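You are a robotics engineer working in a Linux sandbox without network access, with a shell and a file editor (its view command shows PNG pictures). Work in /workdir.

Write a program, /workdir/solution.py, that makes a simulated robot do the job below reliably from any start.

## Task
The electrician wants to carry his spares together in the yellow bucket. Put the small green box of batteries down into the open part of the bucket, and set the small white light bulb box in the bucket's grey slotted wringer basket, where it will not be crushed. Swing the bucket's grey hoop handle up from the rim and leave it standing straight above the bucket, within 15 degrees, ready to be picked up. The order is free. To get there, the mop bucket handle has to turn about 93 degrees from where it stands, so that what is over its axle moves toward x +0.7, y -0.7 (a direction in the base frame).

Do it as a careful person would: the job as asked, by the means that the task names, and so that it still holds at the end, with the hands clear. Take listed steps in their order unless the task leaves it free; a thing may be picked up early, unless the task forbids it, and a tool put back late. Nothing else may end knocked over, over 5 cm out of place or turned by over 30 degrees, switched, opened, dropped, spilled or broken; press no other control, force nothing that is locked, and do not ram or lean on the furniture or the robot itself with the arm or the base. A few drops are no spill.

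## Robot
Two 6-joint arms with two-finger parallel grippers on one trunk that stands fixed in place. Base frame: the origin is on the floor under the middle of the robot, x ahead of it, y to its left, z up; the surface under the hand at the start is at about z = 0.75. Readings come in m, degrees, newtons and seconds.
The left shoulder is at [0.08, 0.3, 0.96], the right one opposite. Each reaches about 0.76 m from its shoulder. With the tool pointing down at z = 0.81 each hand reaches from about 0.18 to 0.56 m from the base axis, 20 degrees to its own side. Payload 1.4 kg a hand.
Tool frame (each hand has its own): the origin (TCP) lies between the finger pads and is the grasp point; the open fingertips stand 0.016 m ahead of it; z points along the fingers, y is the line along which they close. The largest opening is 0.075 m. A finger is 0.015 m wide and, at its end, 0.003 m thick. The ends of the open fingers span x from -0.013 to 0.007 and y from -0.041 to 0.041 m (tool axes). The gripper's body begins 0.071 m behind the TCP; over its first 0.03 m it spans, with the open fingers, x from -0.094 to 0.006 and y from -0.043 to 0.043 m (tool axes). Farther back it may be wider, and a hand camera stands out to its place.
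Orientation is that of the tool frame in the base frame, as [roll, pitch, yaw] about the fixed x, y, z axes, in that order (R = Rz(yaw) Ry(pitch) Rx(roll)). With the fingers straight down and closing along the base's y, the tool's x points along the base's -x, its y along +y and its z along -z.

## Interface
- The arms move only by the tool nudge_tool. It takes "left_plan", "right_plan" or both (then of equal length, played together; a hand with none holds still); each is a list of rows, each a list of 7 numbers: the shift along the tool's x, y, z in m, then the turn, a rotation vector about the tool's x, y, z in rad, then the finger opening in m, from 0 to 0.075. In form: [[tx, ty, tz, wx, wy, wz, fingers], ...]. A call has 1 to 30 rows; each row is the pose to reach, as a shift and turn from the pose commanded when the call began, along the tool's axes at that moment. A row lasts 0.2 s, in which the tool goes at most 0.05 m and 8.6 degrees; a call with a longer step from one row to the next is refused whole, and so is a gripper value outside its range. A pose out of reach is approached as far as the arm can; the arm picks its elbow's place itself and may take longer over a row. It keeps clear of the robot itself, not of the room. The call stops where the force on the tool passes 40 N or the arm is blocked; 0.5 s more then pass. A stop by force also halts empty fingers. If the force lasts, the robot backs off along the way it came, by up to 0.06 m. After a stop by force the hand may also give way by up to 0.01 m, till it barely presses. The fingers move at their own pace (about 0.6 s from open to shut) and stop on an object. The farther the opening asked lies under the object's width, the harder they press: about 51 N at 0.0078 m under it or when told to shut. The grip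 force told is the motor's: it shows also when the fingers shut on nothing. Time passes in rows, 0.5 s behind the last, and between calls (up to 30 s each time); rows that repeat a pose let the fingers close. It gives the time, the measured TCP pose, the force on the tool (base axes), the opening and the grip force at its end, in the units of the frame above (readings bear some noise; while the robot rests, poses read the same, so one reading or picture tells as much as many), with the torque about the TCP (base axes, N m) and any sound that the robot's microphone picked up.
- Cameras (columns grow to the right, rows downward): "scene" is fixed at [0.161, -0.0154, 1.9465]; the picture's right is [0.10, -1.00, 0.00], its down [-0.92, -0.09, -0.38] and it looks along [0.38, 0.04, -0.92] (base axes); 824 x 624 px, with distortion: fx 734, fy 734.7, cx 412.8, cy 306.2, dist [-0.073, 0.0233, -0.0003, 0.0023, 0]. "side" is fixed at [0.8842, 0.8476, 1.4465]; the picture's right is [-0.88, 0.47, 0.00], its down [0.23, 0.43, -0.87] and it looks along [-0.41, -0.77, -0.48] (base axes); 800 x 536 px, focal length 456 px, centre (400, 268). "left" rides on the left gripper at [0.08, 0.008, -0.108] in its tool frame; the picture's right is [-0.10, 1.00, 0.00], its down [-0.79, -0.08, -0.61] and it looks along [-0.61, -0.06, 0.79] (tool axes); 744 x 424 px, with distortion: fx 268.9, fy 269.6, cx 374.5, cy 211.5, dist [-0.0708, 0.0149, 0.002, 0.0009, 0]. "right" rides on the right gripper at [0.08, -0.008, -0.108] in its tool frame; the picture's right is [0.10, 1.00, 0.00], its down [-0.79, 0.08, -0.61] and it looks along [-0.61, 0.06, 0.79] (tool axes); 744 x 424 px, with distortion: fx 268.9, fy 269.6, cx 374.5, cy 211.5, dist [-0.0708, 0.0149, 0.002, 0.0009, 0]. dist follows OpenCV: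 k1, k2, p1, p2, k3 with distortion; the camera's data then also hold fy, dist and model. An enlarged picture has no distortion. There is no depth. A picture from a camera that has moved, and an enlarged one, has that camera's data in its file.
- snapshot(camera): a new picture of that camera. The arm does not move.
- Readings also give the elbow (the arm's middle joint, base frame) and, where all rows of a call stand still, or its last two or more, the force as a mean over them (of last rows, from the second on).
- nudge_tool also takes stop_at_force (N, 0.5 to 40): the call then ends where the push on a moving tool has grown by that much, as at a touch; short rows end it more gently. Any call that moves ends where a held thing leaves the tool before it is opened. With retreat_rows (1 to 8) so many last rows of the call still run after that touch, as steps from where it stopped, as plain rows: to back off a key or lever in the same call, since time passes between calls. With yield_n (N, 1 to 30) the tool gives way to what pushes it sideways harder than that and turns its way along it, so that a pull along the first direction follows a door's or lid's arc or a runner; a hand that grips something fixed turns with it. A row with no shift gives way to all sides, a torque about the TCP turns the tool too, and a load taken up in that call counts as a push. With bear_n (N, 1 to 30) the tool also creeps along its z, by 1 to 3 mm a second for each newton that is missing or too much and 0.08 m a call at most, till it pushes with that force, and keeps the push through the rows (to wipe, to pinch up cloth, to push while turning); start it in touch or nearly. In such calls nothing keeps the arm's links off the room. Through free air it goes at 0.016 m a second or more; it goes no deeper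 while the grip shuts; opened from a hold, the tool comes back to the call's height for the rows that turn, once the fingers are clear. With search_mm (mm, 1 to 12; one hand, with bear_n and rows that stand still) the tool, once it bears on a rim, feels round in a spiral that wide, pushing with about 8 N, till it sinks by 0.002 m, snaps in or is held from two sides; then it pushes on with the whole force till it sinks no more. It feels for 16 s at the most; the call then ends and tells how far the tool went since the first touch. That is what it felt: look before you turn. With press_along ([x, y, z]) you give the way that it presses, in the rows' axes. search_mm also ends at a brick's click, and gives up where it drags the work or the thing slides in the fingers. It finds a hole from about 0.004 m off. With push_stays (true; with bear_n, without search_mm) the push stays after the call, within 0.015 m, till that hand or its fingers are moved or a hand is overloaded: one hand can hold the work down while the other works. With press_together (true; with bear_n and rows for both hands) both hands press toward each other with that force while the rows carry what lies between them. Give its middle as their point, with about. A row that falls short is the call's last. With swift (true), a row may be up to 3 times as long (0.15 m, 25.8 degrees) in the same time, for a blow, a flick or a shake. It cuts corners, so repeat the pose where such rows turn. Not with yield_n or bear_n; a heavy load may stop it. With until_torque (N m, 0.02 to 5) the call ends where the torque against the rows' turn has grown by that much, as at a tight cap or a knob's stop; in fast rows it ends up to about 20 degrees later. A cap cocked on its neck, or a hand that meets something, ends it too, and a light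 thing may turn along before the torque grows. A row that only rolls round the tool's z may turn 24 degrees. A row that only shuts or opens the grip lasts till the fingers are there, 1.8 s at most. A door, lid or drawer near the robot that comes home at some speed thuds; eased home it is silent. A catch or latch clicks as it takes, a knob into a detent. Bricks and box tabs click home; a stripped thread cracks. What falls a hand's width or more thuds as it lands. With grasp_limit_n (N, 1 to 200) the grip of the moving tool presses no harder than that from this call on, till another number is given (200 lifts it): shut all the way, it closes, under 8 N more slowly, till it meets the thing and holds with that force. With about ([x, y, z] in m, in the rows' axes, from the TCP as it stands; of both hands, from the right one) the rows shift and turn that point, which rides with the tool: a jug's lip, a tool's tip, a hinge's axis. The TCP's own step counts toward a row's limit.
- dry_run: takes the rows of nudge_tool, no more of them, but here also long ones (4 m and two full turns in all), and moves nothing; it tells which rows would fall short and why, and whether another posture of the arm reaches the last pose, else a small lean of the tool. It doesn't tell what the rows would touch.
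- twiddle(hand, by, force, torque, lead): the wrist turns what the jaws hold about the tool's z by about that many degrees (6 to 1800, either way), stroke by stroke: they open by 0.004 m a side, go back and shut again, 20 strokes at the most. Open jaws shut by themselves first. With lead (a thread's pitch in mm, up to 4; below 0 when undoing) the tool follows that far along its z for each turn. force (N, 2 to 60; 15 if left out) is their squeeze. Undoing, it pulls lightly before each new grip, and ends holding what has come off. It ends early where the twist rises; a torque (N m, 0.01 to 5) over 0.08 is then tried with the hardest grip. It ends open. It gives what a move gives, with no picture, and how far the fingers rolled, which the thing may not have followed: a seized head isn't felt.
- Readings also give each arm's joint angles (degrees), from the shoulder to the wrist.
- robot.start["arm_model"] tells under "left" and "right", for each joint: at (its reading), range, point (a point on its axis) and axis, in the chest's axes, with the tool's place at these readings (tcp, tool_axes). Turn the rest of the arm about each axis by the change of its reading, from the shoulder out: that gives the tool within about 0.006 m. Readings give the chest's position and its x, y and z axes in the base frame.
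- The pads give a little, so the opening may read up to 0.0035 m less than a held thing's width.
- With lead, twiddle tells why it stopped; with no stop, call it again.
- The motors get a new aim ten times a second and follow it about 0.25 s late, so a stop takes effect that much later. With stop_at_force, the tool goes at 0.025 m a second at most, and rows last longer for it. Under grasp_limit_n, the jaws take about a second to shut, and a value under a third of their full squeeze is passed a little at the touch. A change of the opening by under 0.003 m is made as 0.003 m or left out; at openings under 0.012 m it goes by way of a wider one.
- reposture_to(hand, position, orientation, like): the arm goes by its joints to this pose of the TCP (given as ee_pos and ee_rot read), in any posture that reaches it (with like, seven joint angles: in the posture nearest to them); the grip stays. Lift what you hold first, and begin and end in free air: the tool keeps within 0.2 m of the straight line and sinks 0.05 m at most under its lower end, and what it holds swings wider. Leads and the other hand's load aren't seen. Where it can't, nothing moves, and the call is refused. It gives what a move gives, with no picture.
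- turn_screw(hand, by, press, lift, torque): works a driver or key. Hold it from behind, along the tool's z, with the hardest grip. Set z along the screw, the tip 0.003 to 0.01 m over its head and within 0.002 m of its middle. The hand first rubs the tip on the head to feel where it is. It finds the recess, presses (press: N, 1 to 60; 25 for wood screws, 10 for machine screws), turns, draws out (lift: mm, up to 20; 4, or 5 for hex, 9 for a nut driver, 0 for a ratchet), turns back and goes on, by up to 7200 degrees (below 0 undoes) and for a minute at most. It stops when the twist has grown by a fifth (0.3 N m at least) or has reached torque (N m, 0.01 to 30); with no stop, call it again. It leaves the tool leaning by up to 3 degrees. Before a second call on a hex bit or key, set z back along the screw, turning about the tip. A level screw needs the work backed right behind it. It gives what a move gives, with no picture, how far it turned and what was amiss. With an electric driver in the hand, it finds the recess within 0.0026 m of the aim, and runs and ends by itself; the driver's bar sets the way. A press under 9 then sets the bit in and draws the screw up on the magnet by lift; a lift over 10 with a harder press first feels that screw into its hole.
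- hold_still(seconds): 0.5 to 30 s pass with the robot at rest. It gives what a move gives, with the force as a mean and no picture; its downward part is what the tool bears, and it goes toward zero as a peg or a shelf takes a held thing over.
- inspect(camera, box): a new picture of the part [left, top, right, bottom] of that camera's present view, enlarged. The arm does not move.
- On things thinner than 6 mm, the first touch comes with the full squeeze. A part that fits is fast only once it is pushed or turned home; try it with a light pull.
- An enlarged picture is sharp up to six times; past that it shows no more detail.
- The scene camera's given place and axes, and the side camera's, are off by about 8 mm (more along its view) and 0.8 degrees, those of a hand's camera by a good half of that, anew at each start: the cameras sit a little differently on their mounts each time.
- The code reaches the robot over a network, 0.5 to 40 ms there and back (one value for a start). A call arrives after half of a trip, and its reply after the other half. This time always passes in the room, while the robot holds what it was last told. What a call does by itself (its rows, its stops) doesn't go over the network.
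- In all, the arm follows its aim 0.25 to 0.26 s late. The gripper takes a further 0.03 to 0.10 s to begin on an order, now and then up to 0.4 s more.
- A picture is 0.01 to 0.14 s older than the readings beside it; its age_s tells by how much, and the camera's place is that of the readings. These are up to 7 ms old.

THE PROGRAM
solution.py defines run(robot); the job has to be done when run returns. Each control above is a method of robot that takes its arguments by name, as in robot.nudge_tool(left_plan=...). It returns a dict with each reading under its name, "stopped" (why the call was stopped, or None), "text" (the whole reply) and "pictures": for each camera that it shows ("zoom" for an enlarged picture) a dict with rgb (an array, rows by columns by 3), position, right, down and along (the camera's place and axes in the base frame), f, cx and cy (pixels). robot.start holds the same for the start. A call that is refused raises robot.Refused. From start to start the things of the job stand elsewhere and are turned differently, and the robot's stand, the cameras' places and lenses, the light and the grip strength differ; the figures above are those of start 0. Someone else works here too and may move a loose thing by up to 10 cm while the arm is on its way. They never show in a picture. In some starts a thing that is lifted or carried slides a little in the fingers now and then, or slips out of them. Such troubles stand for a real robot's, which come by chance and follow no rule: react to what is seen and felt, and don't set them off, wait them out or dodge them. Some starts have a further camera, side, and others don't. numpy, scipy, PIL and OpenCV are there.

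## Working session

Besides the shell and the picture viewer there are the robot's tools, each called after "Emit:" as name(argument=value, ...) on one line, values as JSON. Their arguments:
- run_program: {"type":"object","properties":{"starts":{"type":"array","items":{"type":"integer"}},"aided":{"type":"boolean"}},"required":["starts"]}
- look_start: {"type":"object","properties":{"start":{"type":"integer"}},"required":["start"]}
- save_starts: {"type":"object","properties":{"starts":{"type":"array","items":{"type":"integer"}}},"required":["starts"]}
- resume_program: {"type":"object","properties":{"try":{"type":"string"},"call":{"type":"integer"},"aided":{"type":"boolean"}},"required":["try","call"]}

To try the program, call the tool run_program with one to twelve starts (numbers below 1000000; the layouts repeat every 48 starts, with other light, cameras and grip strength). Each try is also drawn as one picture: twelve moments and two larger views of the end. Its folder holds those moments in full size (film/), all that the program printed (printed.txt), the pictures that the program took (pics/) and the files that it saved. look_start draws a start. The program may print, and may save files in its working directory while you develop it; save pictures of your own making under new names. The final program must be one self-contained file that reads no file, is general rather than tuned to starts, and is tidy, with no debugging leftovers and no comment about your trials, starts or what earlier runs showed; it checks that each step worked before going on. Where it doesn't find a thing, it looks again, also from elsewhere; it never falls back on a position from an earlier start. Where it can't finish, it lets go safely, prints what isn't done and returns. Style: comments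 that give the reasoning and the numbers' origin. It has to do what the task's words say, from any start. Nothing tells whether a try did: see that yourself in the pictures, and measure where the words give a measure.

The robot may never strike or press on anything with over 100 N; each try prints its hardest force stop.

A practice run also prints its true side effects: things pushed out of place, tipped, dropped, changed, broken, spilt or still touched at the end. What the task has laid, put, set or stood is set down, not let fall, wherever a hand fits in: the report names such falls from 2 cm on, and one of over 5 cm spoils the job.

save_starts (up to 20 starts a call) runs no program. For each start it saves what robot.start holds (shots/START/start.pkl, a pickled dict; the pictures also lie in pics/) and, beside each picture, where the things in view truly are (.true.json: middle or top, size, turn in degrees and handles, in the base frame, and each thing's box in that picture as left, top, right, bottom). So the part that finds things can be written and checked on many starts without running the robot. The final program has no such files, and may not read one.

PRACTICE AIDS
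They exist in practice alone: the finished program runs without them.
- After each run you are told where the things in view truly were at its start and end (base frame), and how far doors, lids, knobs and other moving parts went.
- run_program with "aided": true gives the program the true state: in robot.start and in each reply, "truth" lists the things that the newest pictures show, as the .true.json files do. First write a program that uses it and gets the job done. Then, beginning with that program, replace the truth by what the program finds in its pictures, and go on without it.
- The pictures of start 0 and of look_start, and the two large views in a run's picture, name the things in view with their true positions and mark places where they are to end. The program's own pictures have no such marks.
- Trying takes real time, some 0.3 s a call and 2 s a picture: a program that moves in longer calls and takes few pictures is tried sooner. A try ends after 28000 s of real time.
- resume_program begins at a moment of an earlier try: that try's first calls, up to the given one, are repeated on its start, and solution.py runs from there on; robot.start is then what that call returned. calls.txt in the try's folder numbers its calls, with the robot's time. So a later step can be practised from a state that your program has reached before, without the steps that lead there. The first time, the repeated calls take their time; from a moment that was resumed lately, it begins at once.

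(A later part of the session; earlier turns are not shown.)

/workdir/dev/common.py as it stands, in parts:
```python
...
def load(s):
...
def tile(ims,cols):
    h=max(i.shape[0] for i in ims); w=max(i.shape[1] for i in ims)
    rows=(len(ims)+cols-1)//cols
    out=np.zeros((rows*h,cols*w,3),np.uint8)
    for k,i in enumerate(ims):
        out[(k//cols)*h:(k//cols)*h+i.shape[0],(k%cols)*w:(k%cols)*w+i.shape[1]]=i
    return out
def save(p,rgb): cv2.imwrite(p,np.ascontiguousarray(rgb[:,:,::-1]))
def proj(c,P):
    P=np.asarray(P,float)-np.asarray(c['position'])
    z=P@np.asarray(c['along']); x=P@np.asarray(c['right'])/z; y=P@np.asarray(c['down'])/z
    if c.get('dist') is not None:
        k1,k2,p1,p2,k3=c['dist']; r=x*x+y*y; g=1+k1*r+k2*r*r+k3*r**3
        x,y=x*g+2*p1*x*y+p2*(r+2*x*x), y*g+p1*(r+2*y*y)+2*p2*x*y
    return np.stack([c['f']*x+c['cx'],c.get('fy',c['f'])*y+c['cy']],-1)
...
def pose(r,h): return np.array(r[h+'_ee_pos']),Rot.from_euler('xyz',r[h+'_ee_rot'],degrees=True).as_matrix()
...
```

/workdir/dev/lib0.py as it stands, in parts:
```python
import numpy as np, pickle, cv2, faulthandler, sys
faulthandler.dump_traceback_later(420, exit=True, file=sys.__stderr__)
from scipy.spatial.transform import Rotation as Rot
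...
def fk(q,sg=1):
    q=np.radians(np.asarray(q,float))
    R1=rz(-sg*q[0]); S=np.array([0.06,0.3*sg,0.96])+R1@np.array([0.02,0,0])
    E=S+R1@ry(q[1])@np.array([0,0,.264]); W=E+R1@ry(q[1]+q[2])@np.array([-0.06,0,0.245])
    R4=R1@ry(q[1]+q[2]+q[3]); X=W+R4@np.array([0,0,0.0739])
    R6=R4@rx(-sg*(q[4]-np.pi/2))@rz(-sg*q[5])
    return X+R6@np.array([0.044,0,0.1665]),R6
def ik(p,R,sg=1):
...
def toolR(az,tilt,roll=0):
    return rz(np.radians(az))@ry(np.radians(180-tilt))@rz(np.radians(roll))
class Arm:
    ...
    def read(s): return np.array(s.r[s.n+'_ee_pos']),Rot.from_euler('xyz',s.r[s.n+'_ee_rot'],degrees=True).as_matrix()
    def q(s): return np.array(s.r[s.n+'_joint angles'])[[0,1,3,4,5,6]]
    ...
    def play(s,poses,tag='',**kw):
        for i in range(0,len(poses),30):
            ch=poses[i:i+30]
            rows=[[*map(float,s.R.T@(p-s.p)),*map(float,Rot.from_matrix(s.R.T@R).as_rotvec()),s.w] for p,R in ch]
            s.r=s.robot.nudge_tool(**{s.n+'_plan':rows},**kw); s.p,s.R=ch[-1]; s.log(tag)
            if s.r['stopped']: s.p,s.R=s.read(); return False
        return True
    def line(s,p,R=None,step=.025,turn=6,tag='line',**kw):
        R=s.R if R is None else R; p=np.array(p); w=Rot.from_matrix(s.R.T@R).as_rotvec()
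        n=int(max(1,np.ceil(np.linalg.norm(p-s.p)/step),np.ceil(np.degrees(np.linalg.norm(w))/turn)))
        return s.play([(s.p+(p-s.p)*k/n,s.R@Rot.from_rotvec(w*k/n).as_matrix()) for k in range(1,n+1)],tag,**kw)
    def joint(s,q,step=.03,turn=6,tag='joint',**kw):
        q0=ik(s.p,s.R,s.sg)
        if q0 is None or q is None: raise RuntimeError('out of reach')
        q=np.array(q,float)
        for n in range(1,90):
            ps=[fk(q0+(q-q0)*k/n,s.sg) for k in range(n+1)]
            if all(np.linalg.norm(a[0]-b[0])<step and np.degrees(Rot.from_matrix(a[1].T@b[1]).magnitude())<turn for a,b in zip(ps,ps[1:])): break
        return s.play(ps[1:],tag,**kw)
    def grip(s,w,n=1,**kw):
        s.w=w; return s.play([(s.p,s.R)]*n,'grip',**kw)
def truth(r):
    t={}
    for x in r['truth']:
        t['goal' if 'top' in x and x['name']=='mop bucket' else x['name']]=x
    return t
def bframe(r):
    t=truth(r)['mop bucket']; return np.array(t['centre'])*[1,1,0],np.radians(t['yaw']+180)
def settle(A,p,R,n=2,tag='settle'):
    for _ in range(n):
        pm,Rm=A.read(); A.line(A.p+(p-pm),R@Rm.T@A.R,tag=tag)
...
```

View /workdir/dev/a.png

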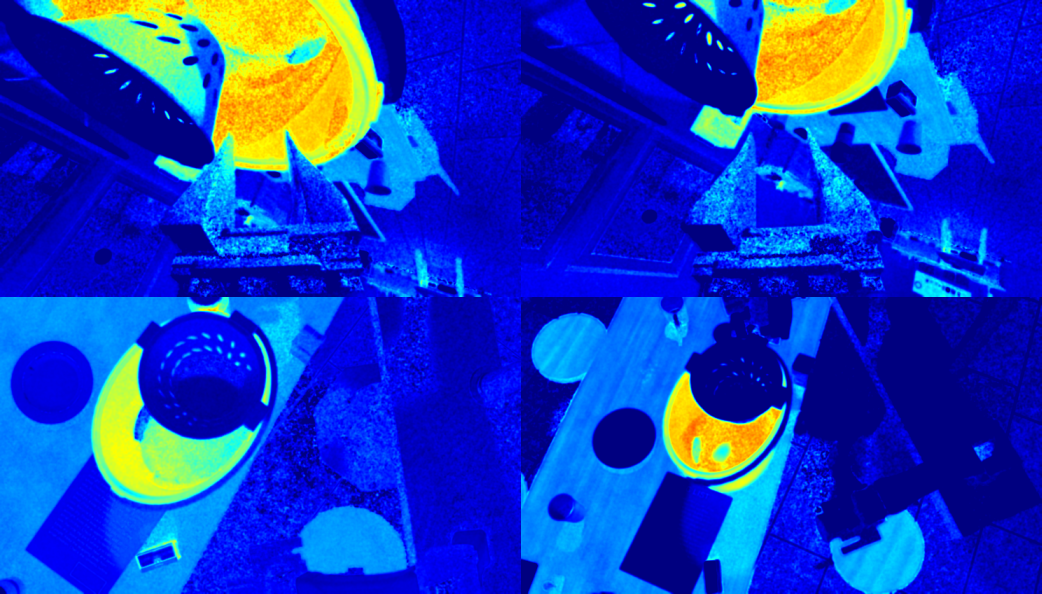

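```bash
cd /workdir/dev; cat > vis.py <<'E'
import cv2
import numpy as np
from scipy.spatial.transform import Rotation as Rot
from common import proj as project, ray as rays
Z=np.array([0,0,1.])
def rz(deg): return Rot.from_euler('z',deg,degrees=True).as_matrix()

def yellowness(c):
    r, g, b = c[..., 0], c[..., 1], c[..., 2]
    return (np.minimum(r, g) - b - 0.5 * np.abs(g - 0.8 * r)) / (r + g + 10)

def sample(img, uv):
    uv = np.asarray(uv, np.float32)
    flat = uv.reshape(-1, 2)
    pad = np.resize(flat, (-(-max(len(flat),1) // 1000) * 1000, 2)).reshape(-1, 1000, 2)
    out = cv2.remap(img, pad, None, cv2.INTER_LINEAR, borderMode=cv2.BORDER_REPLICATE)
    return out.reshape(-1, *img.shape[2:])[:len(flat)].reshape(*uv.shape[:-1], *img.shape[2:])

def edges(cam, floor=2.0):
    img = cv2.GaussianBlur(cam['rgb'].astype(np.float32), (0, 0), 1.1)
    gx, gy = (cv2.Sobel(img, cv2.CV_32F, a, 1 - a, scale=1 / 8) for a in (1, 0))
    xx, yy, xy = (gx * gx).sum(2), (gy * gy).sum(2), (gx * gy).sum(2)
    mag = np.sqrt((xx + yy + np.hypot(xx - yy, 2 * xy)) / 2)
    row, col = np.nonzero(mag[4:-4, 4:-4] > floor)
    row, col = row + 4, col + 4
    a = 0.5 * np.arctan2(2 * xy[row, col], xx[row, col] - yy[row, col])
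    uv, n = np.stack([col, row], 1).astype(float), np.stack([np.cos(a), np.sin(a)], 1)
    lo, mid, hi = sample(mag, uv - n), mag[row, col], sample(mag, uv + n)
    k = (mid > lo) & (mid >= hi)
    uv = uv[k] + n[k] * (0.5 * (lo - hi)[k] / (lo + hi - 2 * mid)[k])[:, None]
    return img, uv, n[k], mid[k]

def outline(cam, score, level, step):
    img, uv, n, mag = edges(cam)
    a, b = score(sample(img, uv - 3 * n)), score(sample(img, uv + 3 * n))
    n = np.where((a > b)[:, None], n, -n)
    k = (np.maximum(a, b) > level) & (np.abs(a - b) > step) & (np.minimum(a, b) < level + 0.02)
    return uv[k], n[k]

S=dict(la=.182,lb=.133,lw=.004,lz=1.012,lh=.008,a0=.160,b0=.114,a1=.178,b1=.130,cu=-.065,r0=.066,r1=.108,cz=.903,rr=.113,rz=1.034,rh=.006,
       ha=.193,hb=.143,hw=.007,hh=.006,hz=.996,ang=93.,cv=.137,cw=.025,ct=1.038,cb=1.01,ce=.19)
def oval(u, v, a, b):
    k = np.sqrt((u / a) ** 2 + (v / b) ** 2) + 1e-9
    return (k - 1) * k / (np.sqrt((u / a ** 2) ** 2 + (v / b ** 2) ** 2) + 1e-9)
def solid(*gaps, r=0.002):
    g = [x + r for x in gaps]
    return np.sqrt(sum(np.maximum(x, 0) ** 2 for x in g)) + np.minimum(np.maximum.reduce(g), 0) - r
def lip(u,v,z): return solid(np.abs(oval(u,v,S['la'],S['lb']))-S['lw'],np.abs(z-S['lz'])-S['lh'])
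def wall(u,v,z):
    s=(z-.75)/.25
    return solid(oval(u,v,S['a0']+s*(S['a1']-S['a0']),S['b0']+s*(S['b1']-S['b0'])),np.abs(z-.88)-.13,r=.004)
def basket(u,v,z):
    r=np.hypot(u-S['cu'],v)
    cone=solid((r-S['r0']-(z-.903)/.13*(S['r1']-S['r0']))*.95,np.maximum(S['cz']-z,z-1.033))
    return np.minimum(cone,solid(r-S['rr'],np.abs(z-S['rz'])-S['rh']))
def clips(u,v,z):
    h=np.maximum(z-S['ct'],S['cb']-z)
    return np.minimum(solid(np.abs(u-S['cu'])-S['cw'],np.maximum(np.abs(v)-S['cv'],.11-np.abs(v)),h),solid(np.maximum(-u-S['ce'],u+.17),np.abs(v)-S['cw'],h))
def hoop(u,v,z):
    s,c=np.sin(np.radians(S['ang'])),np.cos(np.radians(S['ang']))
    out,off=v*s+(z-S['hz'])*c,v*c-(z-S['hz'])*s
    return solid(np.abs(oval(u,out,S['ha'],S['hb']))-S['hw'],np.abs(off)-S['hh'],-out-.01,r=.004)
BUCKET=[(lip,1),(wall,1),(basket,-1),(clips,-1),(hoop,-1)]

def graze(part, o, d, mid, radius):
    t0 = d @ (mid - o)
    t = np.maximum(t0[:, None] + np.linspace(-radius, radius, 41), 0.02)
    span = radius / 20
    for _ in range(3):
        P = o + d[:, None] * t[..., None]
        g = part(P[..., 0], P[..., 1], P[..., 2])
        k = g.argmin(1); i = np.arange(len(d))
        best, gap = t[i, k], g[i, k]
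        t = best[:, None] + np.linspace(-span, span, 9)
        span /= 4
    return best, gap

def match(parts, mid, radius, cam, uv, n, pose):
    p, R = pose
    d = rays(cam, uv); side = rays(cam, uv + n); d /= np.linalg.norm(d, axis=1)[:, None]
    side = side / np.linalg.norm(side, axis=1)[:, None] - d; px = np.linalg.norm(side, axis=1); side /= px[:, None]
    o, d, side = R.T @ (cam['position'] - p), d @ R, side @ R
    res, pts, nrm, which, scale = np.full(len(d), 1e3), np.zeros_like(d), np.zeros_like(d), np.zeros(len(d), int), np.ones(len(d))
    along = np.cross(d, side)
    for j, (part, sign) in enumerate(parts):
        t, gap = graze(part, o, d, mid, radius)
        P = o + d * t[:, None]
        h = .0015
        g = np.stack([part(*(P + h*e).T) - part(*(P - h*e).T) for e in (side, along)], 1)
        g /= np.linalg.norm(g, axis=1)[:, None] + 1e-12
        r = gap / (t * px)
        ok = (sign * g[:, 0] > 0.85) & (np.abs(r) < np.abs(res))
        res[ok], pts[ok], which[ok], scale[ok] = r[ok], P[ok], j, (t * px)[ok]
        nrm[ok] = (g[:, :1] * side + g[:, 1:] * along)[ok]
    return res, pts, nrm, scale, which

def fit(parts, mid, radius, cam, uv, n, pose, sigma, scales):
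    p0, R0 = p, R = pose
    c0 = p0 + R0 @ mid
    for s in scales:
        res, pts, nrm, scale, _ = match(parts, mid, radius, cam, uv, n, (p, R))
        c = p + R @ mid
        N = nrm @ R.T
        J = -np.hstack([N, np.cross((pts - mid) @ R.T, N)]) / scale[:, None]
        w = 1 / (1 + (res / s) ** 2) ** 2 / s ** 2 * 60 / max(len(res), 60)
        off = np.r_[c - c0, Rot.from_matrix(R @ R0.T).as_rotvec()]
        step = -np.linalg.solve(J.T @ (J * w[:, None]) + np.diag(sigma ** -2.), J.T @ (w * res) + off / sigma ** 2)
        R = Rot.from_rotvec(step[3:]).as_matrix() @ R
        p = c + step[:3] - R @ mid
    return (p, R), res
MID=np.array([0,0,.97])
def near(cam,uv,c,radius):
    d=rays(cam,uv); d/=np.linalg.norm(d,axis=1)[:,None]; return np.linalg.norm(np.cross(d,c-cam['position']),axis=1)<radius
def thin(uv,n,k):
    i=np.linspace(0,len(uv)-1,min(k,len(uv))).astype(int); return uv[i],n[i]
def drawfit(cam,uv,res,pose=None,g=.7):
    im=(255*(cam['rgb']/255.)**g).astype(np.uint8).copy()
    for p,r in zip(uv,res): cv2.circle(im,(int(round(p[0])),int(round(p[1]))),1,(0,255,0) if abs(r)<1 else (255,0,255) if abs(r)>4 else (255,0,0) if r>0 else (0,0,255),-1)
    return im
E
cat > shape.py <<'E'
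from common import *
import vis,time
from vis import *
views=[]
for s in range(0,48,2):
    st,tr=load(s)
    for c in (('scene','side') if s%4==0 else ('scene',)): views.append([st['pictures'][c],(np.array(tr['mop bucket']['centre'])*[1,1,0],rz(45)),c])
z=pickle.load(open('../runs/004_start0/z.pkl','rb'))
for k in ('b_scene','b_side'): views.append([z[k],(np.array([.577,-.024,0]),rz(45)),'zoom'])
for t in ('pre45','in0','in3','in6','pre114'):
    r=pickle.load(open(f'../runs/010_start0/shot_{t}.pkl','rb'))[1]
    views.append([r['pictures']['left'],(np.array([.577,-.024,0]),rz(45)) if t=='pre45' else (np.array([.524,-.002,0]),rz(114)),t])
sig={'fixed':np.r_[.02,.02,.012,.014,.014,.05],'hand':np.r_[.03,.03,.03,.08,.08,.08]}
t0=time.time()
for v in views:
    cam=v[0]; uv,n=outline(cam,yellowness,.18,.07); k=near(cam,uv,v[1][0]+MID-[0,0,.05],.27); uv,n=thin(uv[k],n[k],300 if v[2] in('scene','side') else 600)
    v.append(uv);v.append(n); v.append(v[1]); f=1 if v[2] in('scene','side') else 2.5
    v[1],res=fit(BUCKET,MID,.26,cam,uv,n,v[1],sig['fixed' if v[2] in('scene','side','zoom') else 'hand'],np.array([12,9,7,5,4,3,2,2,1.5])*f)
print(time.time()-t0)
names=[k for k in S if k not in('hz','ang')]; S0=dict(S)
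for it in range(9):
    nv=len(views); n_=len(names); Hm=np.zeros((n_+6*nv,)*2); gv=np.zeros(len(Hm)); inl=[]
    for i,(cam,(p,R),tag,uv,n,(p0,R0)) in enumerate(views):
        res,pts,nrm,scale,which=match(BUCKET,MID,.26,cam,uv,n,(p,R)); s=(1 if tag in('scene','side') else 2.)*(2 if it<3 else 1)
        ev=lambda:np.choose(which,[f(*pts.T) for f,_ in BUCKET]); Js=[]; b=ev()
        for k in names: S[k]+=1e-4; Js.append((ev()-b)/1e-4/scale); S[k]-=1e-4
        N=nrm@R.T; J=np.hstack([np.array(Js).T,-np.hstack([N,np.cross((pts-MID)@R.T,N)])/scale[:,None]])
        w=1/(1+(res/s)**2)**2/s**2*.2; idx=np.r_[np.arange(n_),n_+6*i+np.arange(6)]
        Hm[np.ix_(idx,idx)]+=J.T@(J*w[:,None]); gv[idx]+=J.T@(w*res); sg=sig['fixed' if tag in('scene','side','zoom') else 'hand']*[1,1,.6,1,1,1]
        off=np.r_[p+R@MID-p0-R0@MID,Rot.from_matrix(R@R0.T).as_rotvec()]; j=idx[n_:]; Hm[j,j]+=sg**-2; gv[j]+=off/sg**2; inl.append((np.abs(res)<1).mean())
    j=np.arange(n_); Hm[j,j]+=.005**-2; gv[j]+=np.array([S[k]-S0[k] for k in names])/.005**2
    st=-np.linalg.solve(Hm,gv)
    for k,x in zip(names,st): S[k]+=x
    for i,v in enumerate(views):
        p,R=v[1]; x=st[n_+6*i:n_+6*i+6]; c=p+R@MID; R=Rot.from_rotvec(x[3:]).as_matrix()@R; v[1]=(c+x[:3]-R@MID,R)
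    print(it,np.mean(inl).round(3),end='; ')
print({k:round(float(x),4) for k,x in S.items()})
ims=[]
offs=[]
for cam,(p,R),tag,uv,n,(p0,R0) in views:
    res=match(BUCKET,MID,.26,cam,uv,n,(p,R))[0]; off=np.r_[(p+R@MID-p0-R0@MID)*1000,np.degrees(Rot.from_matrix(R@R0.T).as_rotvec())]
    if tag not in('scene','side'): print(tag,off.round(1),(np.abs(res)<1.5).mean().round(2)); ims.append(cv2.resize(drawfit(cam,uv,res),None,fx=.75,fy=.75,interpolation=cv2.INTER_AREA))
    elif tag=='scene': offs.append(off)
print('scene mean',np.mean(offs,0).round(1),'sd',np.std(offs,0).round(1))
save('a.png',tile(ims[:2]+ims[2:6],3))
E
time timeout 500 python3 shape.py
```

```text
3.7789580821990967
0 0.56; 1 0.622; 2 0.646; 3 0.671; 4 0.686; 5 0.695; 6 0.7; 7 0.704; 8 0.706; {'la': 0.1841, 'lb': 0.135, 'lw': 0.0039, 'lz': 1.0129, 'lh': 0.0051, 'a0': 0.1564, 'b0': 0.1147, 'a1': 0.1738, 'b1': 0.131, 'cu': -0.0651, 'r0': 0.0617, 'r1': 0.1043, 'cz': 0.9084, 'rr': 0.1115, 'rz': 1.04, 'rh': 0.0042, 'ha': 0.1947, 'hb': 0.1427, 'hw': 0.0083, 'hh': 0.0036, 'hz': 0.996, 'ang': 93.0, 'cv': 0.1358, 'cw': 0.0246, 'ct': 1.0384, 'cb': 1.0154, 'ce': 0.1941}
zoom [-15.4  14.1  10.2   0.6   0.9   0.2] 0.65
zoom [ 3.7 -8.6 -0.   0.   0.  -0. ] 0.79
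pre45 [ 1.6  2.9  9.  -1.3  1.  -4.7] 0.26
in0 [12.8  5.8  3.  -1.1  0.3 -1.7] 0.35
in3 [12.2  6.9  2.4 -0.2 -0.9 -1.9] 0.25
in6 [ 3.1  7.4  7.  -0.5  2.   1. ] 0.28
pre114 [ 6.7  3.5 -9.4  5.7  2.2 -1.2] 0.26
scene mean [-0.1  1.6 -1.2  0.1  0.2 -0. ] sd [ 7.9 10.8  5.5  0.3  0.3  0.5]
real	0m8.028s
user	0m7.849s
sys	0m0.384s
```

View /workdir/dev/a.png

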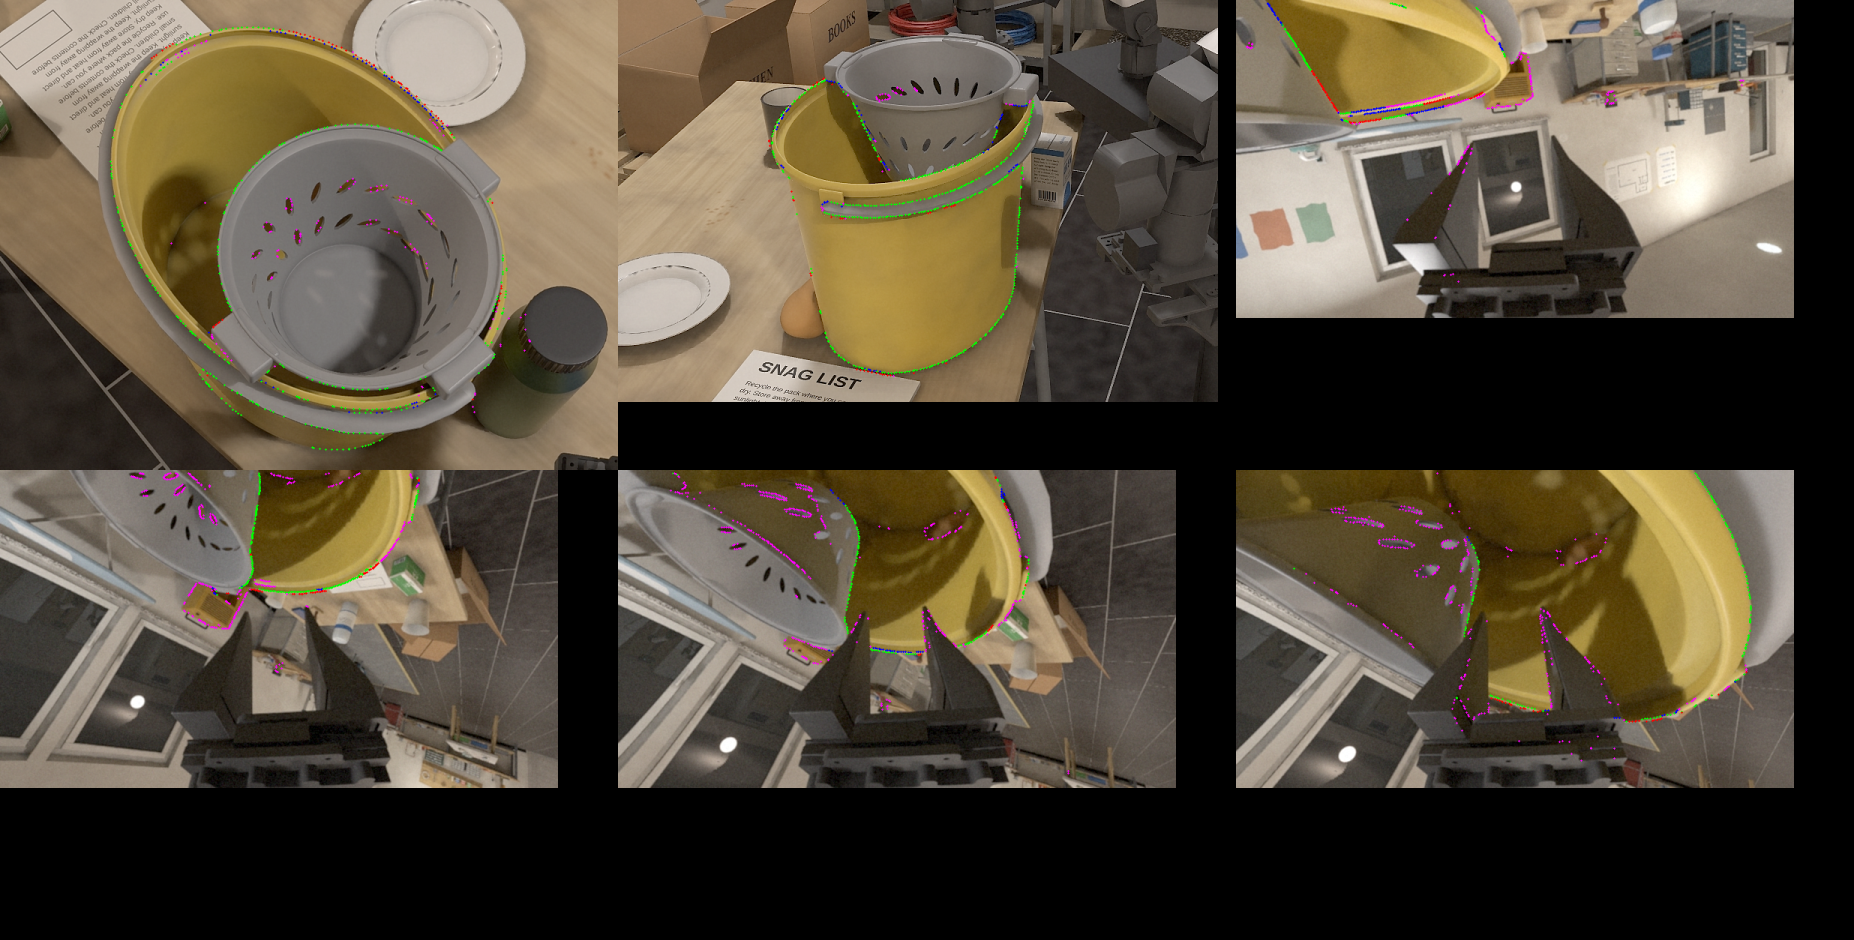

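```bash
cd /workdir; sed -i 's/dump_traceback_later(420/dump_traceback_later(1200/' dev/lib0.py; cat dev/lib0.py > solution.py; cat >> solution.py <<'E'
from scipy.optimize import least_squares
def viewq(target,q5,q6,dist,z):
    def f(x):
        p,R=fk([*x,q5,q6]); c=p+R@[.08,.008,-.108]; d=R.T@(target-c); n=np.linalg.norm(d)
        return np.r_[(d/n-[-.27,-.03,.96])*3,n-dist,c[2]-z,max(0,x[3]-82)*.02]
    return [*least_squares(f,[25,10,60,70],bounds=([-20,-40,35,-80],[70,70,160,85]),max_nfev=60).x,q5,q6]
def bulbposes(b,B,yaw):
    c=B+rz(yaw)@[-.065,0,0]; d=c-[.06,-.3,0]; az=np.degrees(np.arctan2(d[1],d[0])); n=d/np.linalg.norm(d)
    for t in range(28,50,2):
        p=c-n*.03+Z*.995; q=ik(p,toolR(az,t),-1)
        if q is not None and q[2]>40: break
    return b-U*.012+Z*.036,toolR(45,t),p,toolR(az,t),t
def run(robot):
    L=Arm(robot,'left'); A=Arm(robot,'right'); B,yaw=bframe(robot.start); tr=truth(robot.start)
    def shot(cam,tag,arm=L):
        r=robot.snapshot(camera=cam); t=truth(r); b=t.get('mop bucket'); h=t.get('mop bucket handle')
        print('SHOT',tag,b and (b['centre'],b['yaw'],b['tilt']),h and h['now'],t.get('bulb box',{}).get('centre')); pickle.dump((arm.r,r),open(f'shot_{tag}.pkl','wb')); return r
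    for n in ('battery box','bulb box'):
        x=[t for t in robot.start['truth'] if t['name']==n][0]; c=robot.start['pictures']['scene']; P=np.array(x['centre'])-c['position']
        u,v=c['cx']+c['f']*(P@c['right'])/(P@c['along']),c['cy']+c['f']*(P@c['down'])/(P@c['along'])
        pickle.dump(robot.inspect(camera='scene',box=[max(0,int(u-80)),max(0,int(v-60)),min(823,int(u+80)),min(623,int(v+60))]),open(f'zoom_{n[:3]}.pkl','wb'))
    b=np.array(tr['battery box']['centre']); d=b-[.06,.3,0]; az=np.degrees(np.arctan2(d[1],d[0]))
    L.joint(ik(L.p+Z*.1,L.R))
    for k,(back,z,t) in enumerate([(.12,.90,45),(.08,.85,60)]):
        L.joint(ik(b*[1,1,0]-rz(np.radians(az))[:,0]*back+Z*z,toolR(az,t))); shot('left','bat%d'%k)
    L.joint([0,10,70,55,90,0])
    for k,(q5,q6) in enumerate([(90,0),(90,45),(70,45),(68,85),(110,20)]):
        L.joint(viewq(B+Z*1.0,q5,q6,.36,1.25),step=.045,turn=8); shot('left','v%d'%k)
    L.joint([0,0,75,55,90,0],step=.045,turn=8)
    g,Rg,p,Rp,t=bulbposes(np.array(tr['bulb box']['centre']),B,yaw); print('tilt',t)
    A.line(A.p+Z*.1-[.03,0,0]); A.joint(ik(g-Rg[:,2]*.05+Z*.06,Rg,-1)); shot('right','bulb0',A)
    A.line(g-Rg[:,2]*.05); settle(A,g-Rg[:,2]*.05,Rg,1); r=shot('right','bulb1',A)
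    g,Rg,p,Rp,t=bulbposes(np.array(truth(r)['bulb box']['centre']),B,yaw)
    A.line(g+A.p-A.read()[0],step=.012); shot('right','bulb2',A); A.grip(0,grasp_limit_n=10)
    A.line(g+Z*.30-U*.02); shot('right','bulb3',A); A.joint(ik(p+Z*.15-Rp[:,2]*.04,Rp,-1)); shot('right','bulb4',A)
    A.line(p+Z*.03,step=.02); shot('right','bulb5',A); A.line(p-Z*.005,step=.007); A.grip(.07); A.line(p+Z*.07-Rp[:,2]*.06); shot('right','bulb6',A)
    A.joint([-10,-10,100,50,90,0],step=.045,turn=8)
    hp=lambda a,r=.143: B+rz(yaw)@[0,r*np.sin(np.radians(a)),.996+r*np.cos(np.radians(a))]
    R=toolR(np.degrees(yaw)-90+5,88,-90); p=hp(93,.154); L.w=.04
    L.joint(ik(p-R[:,2]*.06,R),step=.045,turn=8); settle(L,p-R[:,2]*.06,R,1); shot('left','hoop0')
    off=L.p-L.read()[0]; L.line(p+off,step=.01); shot('left','hoop1'); L.grip(0,grasp_limit_n=15); shot('side','hoop2')
    off=L.p-p
    for a0 in (93,62,31):
        L.play([(hp(a)+off-R[:,2]*.011,R) for a in np.linspace(a0,a0-31,7)[1:]],'hoop'); shot('side','hoop%d'%a0)
    L.grip(.04); L.line(L.p-R[:,2]*.08); shot('left','end'); shot('scene','end2')
E
cd dev; cat > dry.py <<'E'
# offline check of a practice program against an ideal robot
import sys,faulthandler,os
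from common import *
import importlib.util
sp=importlib.util.spec_from_file_location('sol','/workdir/solution.py'); m=importlib.util.module_from_spec(sp); sp.loader.exec_module(m)
faulthandler.dump_traceback_later(60,exit=True); os.makedirs('/tmp/dry',exist_ok=True); os.chdir('/tmp/dry')
class R:
    def __init__(s,k):
        s.start,tr=load(k); s.start['truth']=[t for n,t in tr.items()]; s.st=dict(s.start); s.n=0
    def nudge_tool(s,**kw):
        for h,sg in(('left',1),('right',-1)):
            if h+'_plan' in kw:
                p0,R0=pose(s.st,h); pp,RR=p0,R0
                for r in kw[h+'_plan']:
                    p,Rm=p0+R0@r[:3],R0@Rot.from_rotvec(r[3:6]).as_matrix(); q=m.ik(p,Rm,sg); s.n+=1
                    assert np.linalg.norm(p-pp)<.0501 and Rot.from_matrix(Rm@RR.T).magnitude()<.151
                    if q is None or abs(q[3])>88 or abs(q[4]-90)>88 or abs(q[5])>118 or q[2]>175: print('LIMIT',h,q,file=sys.stderr)
                    pp,RR=p,Rm
                s.st=dict(s.st); s.st[h+'_ee_pos']=list(p); s.st[h+'_ee_rot']=list(Rot.from_matrix(Rm).as_euler('xyz',degrees=True)); s.st[h+'_joint angles']=list(np.insert(q,2,0).round())
        s.st.pop('arm_model',0); return s.st
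    def snapshot(s,**k): return s.st
    inspect=snapshot
for k in map(int,sys.argv[1:]):
    r=R(k); m.run(r); print('rows',r.n,file=sys.stderr)
E
timeout 100 python3 dry.py 22 18 > /tmp/dry.txt; grep -E "^(joint|tilt)" /tmp/dry.txt | sed -e 's/err.* q / /' -e 's/t 0.0//' | cut -c1-100 | head -15
```

```text
joint  p [0.3982 0.2996 0.9855]  [ 0. 25. 73. 82. 90. -0.]  
joint  p [0.60109998 0.32210242 0.9       ]  [-2. 33. 89. 13. 90.  0.]  
joint  p [0.64106666 0.32373495 0.85      ]  [ -2.  41.  99. -21.  90.   0.]  
joint  p [0.4955779  0.3        1.12052035]  [-0. 10. 70. 55. 90. -0.]  
joint  p [0.39456592 0.05373319 1.17893536]  [36. 22. 35. 82. 90. -0.]  
joint  p [0.39256605 0.03015785 1.18077262]  [35. 22. 36. 82. 90. 45.]  
joint  p [0.4242211  0.06545119 1.17749115]  [21. 25. 36. 82. 70. 45.]  
joint  p [0.41868748 0.06288314 1.16457079]  [20.  6. 75. 57. 68. 85.]  
joint  p [0.36054511 0.0111535  1.17378859]  [ 50.  22.  37.  82. 110.  20.]  
joint  p [0.45699711 0.3        1.15713412]  [-0. -0. 75. 55. 90.  0.]  
tilt 28
joint  p [ 0.25291647 -0.21108353  0.94014738]  [ 20. -29. 136.  47.  79. -22.]  
LIMIT right [ 20.77516749 -15.66024934  81.2281706   88.56387228  78.89352967
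 -21.66656082]
Traceback (most recent call last):
  File "/workdir/dev/dry.py", line 24, in <module>
    r=R(k); m.run(r); print('rows',r.n,file=sys.stderr)
            ~~~~~^^^
  File "/workdir/solution.py", line 104, in run
    A.line(g+Z*.30-U*.02); shot('right','bulb3',A); A.joint(ik(p+Z*.15-Rp[:,2]*.04,Rp,-1)); shot('right','bulb4',A)
                                                    ~~~~~~~^^^^^^^^^^^^^^^^^^^^^^^^^^^^^^^
  File "/workdir/solution.py", line 49, in joint
    if q0 is None or q is None: raise RuntimeError('out of reach')
                                ^^^^^^^^^^^^^^^^^^^^^^^^^^^^^^^^^^
RuntimeError: out of reach
```

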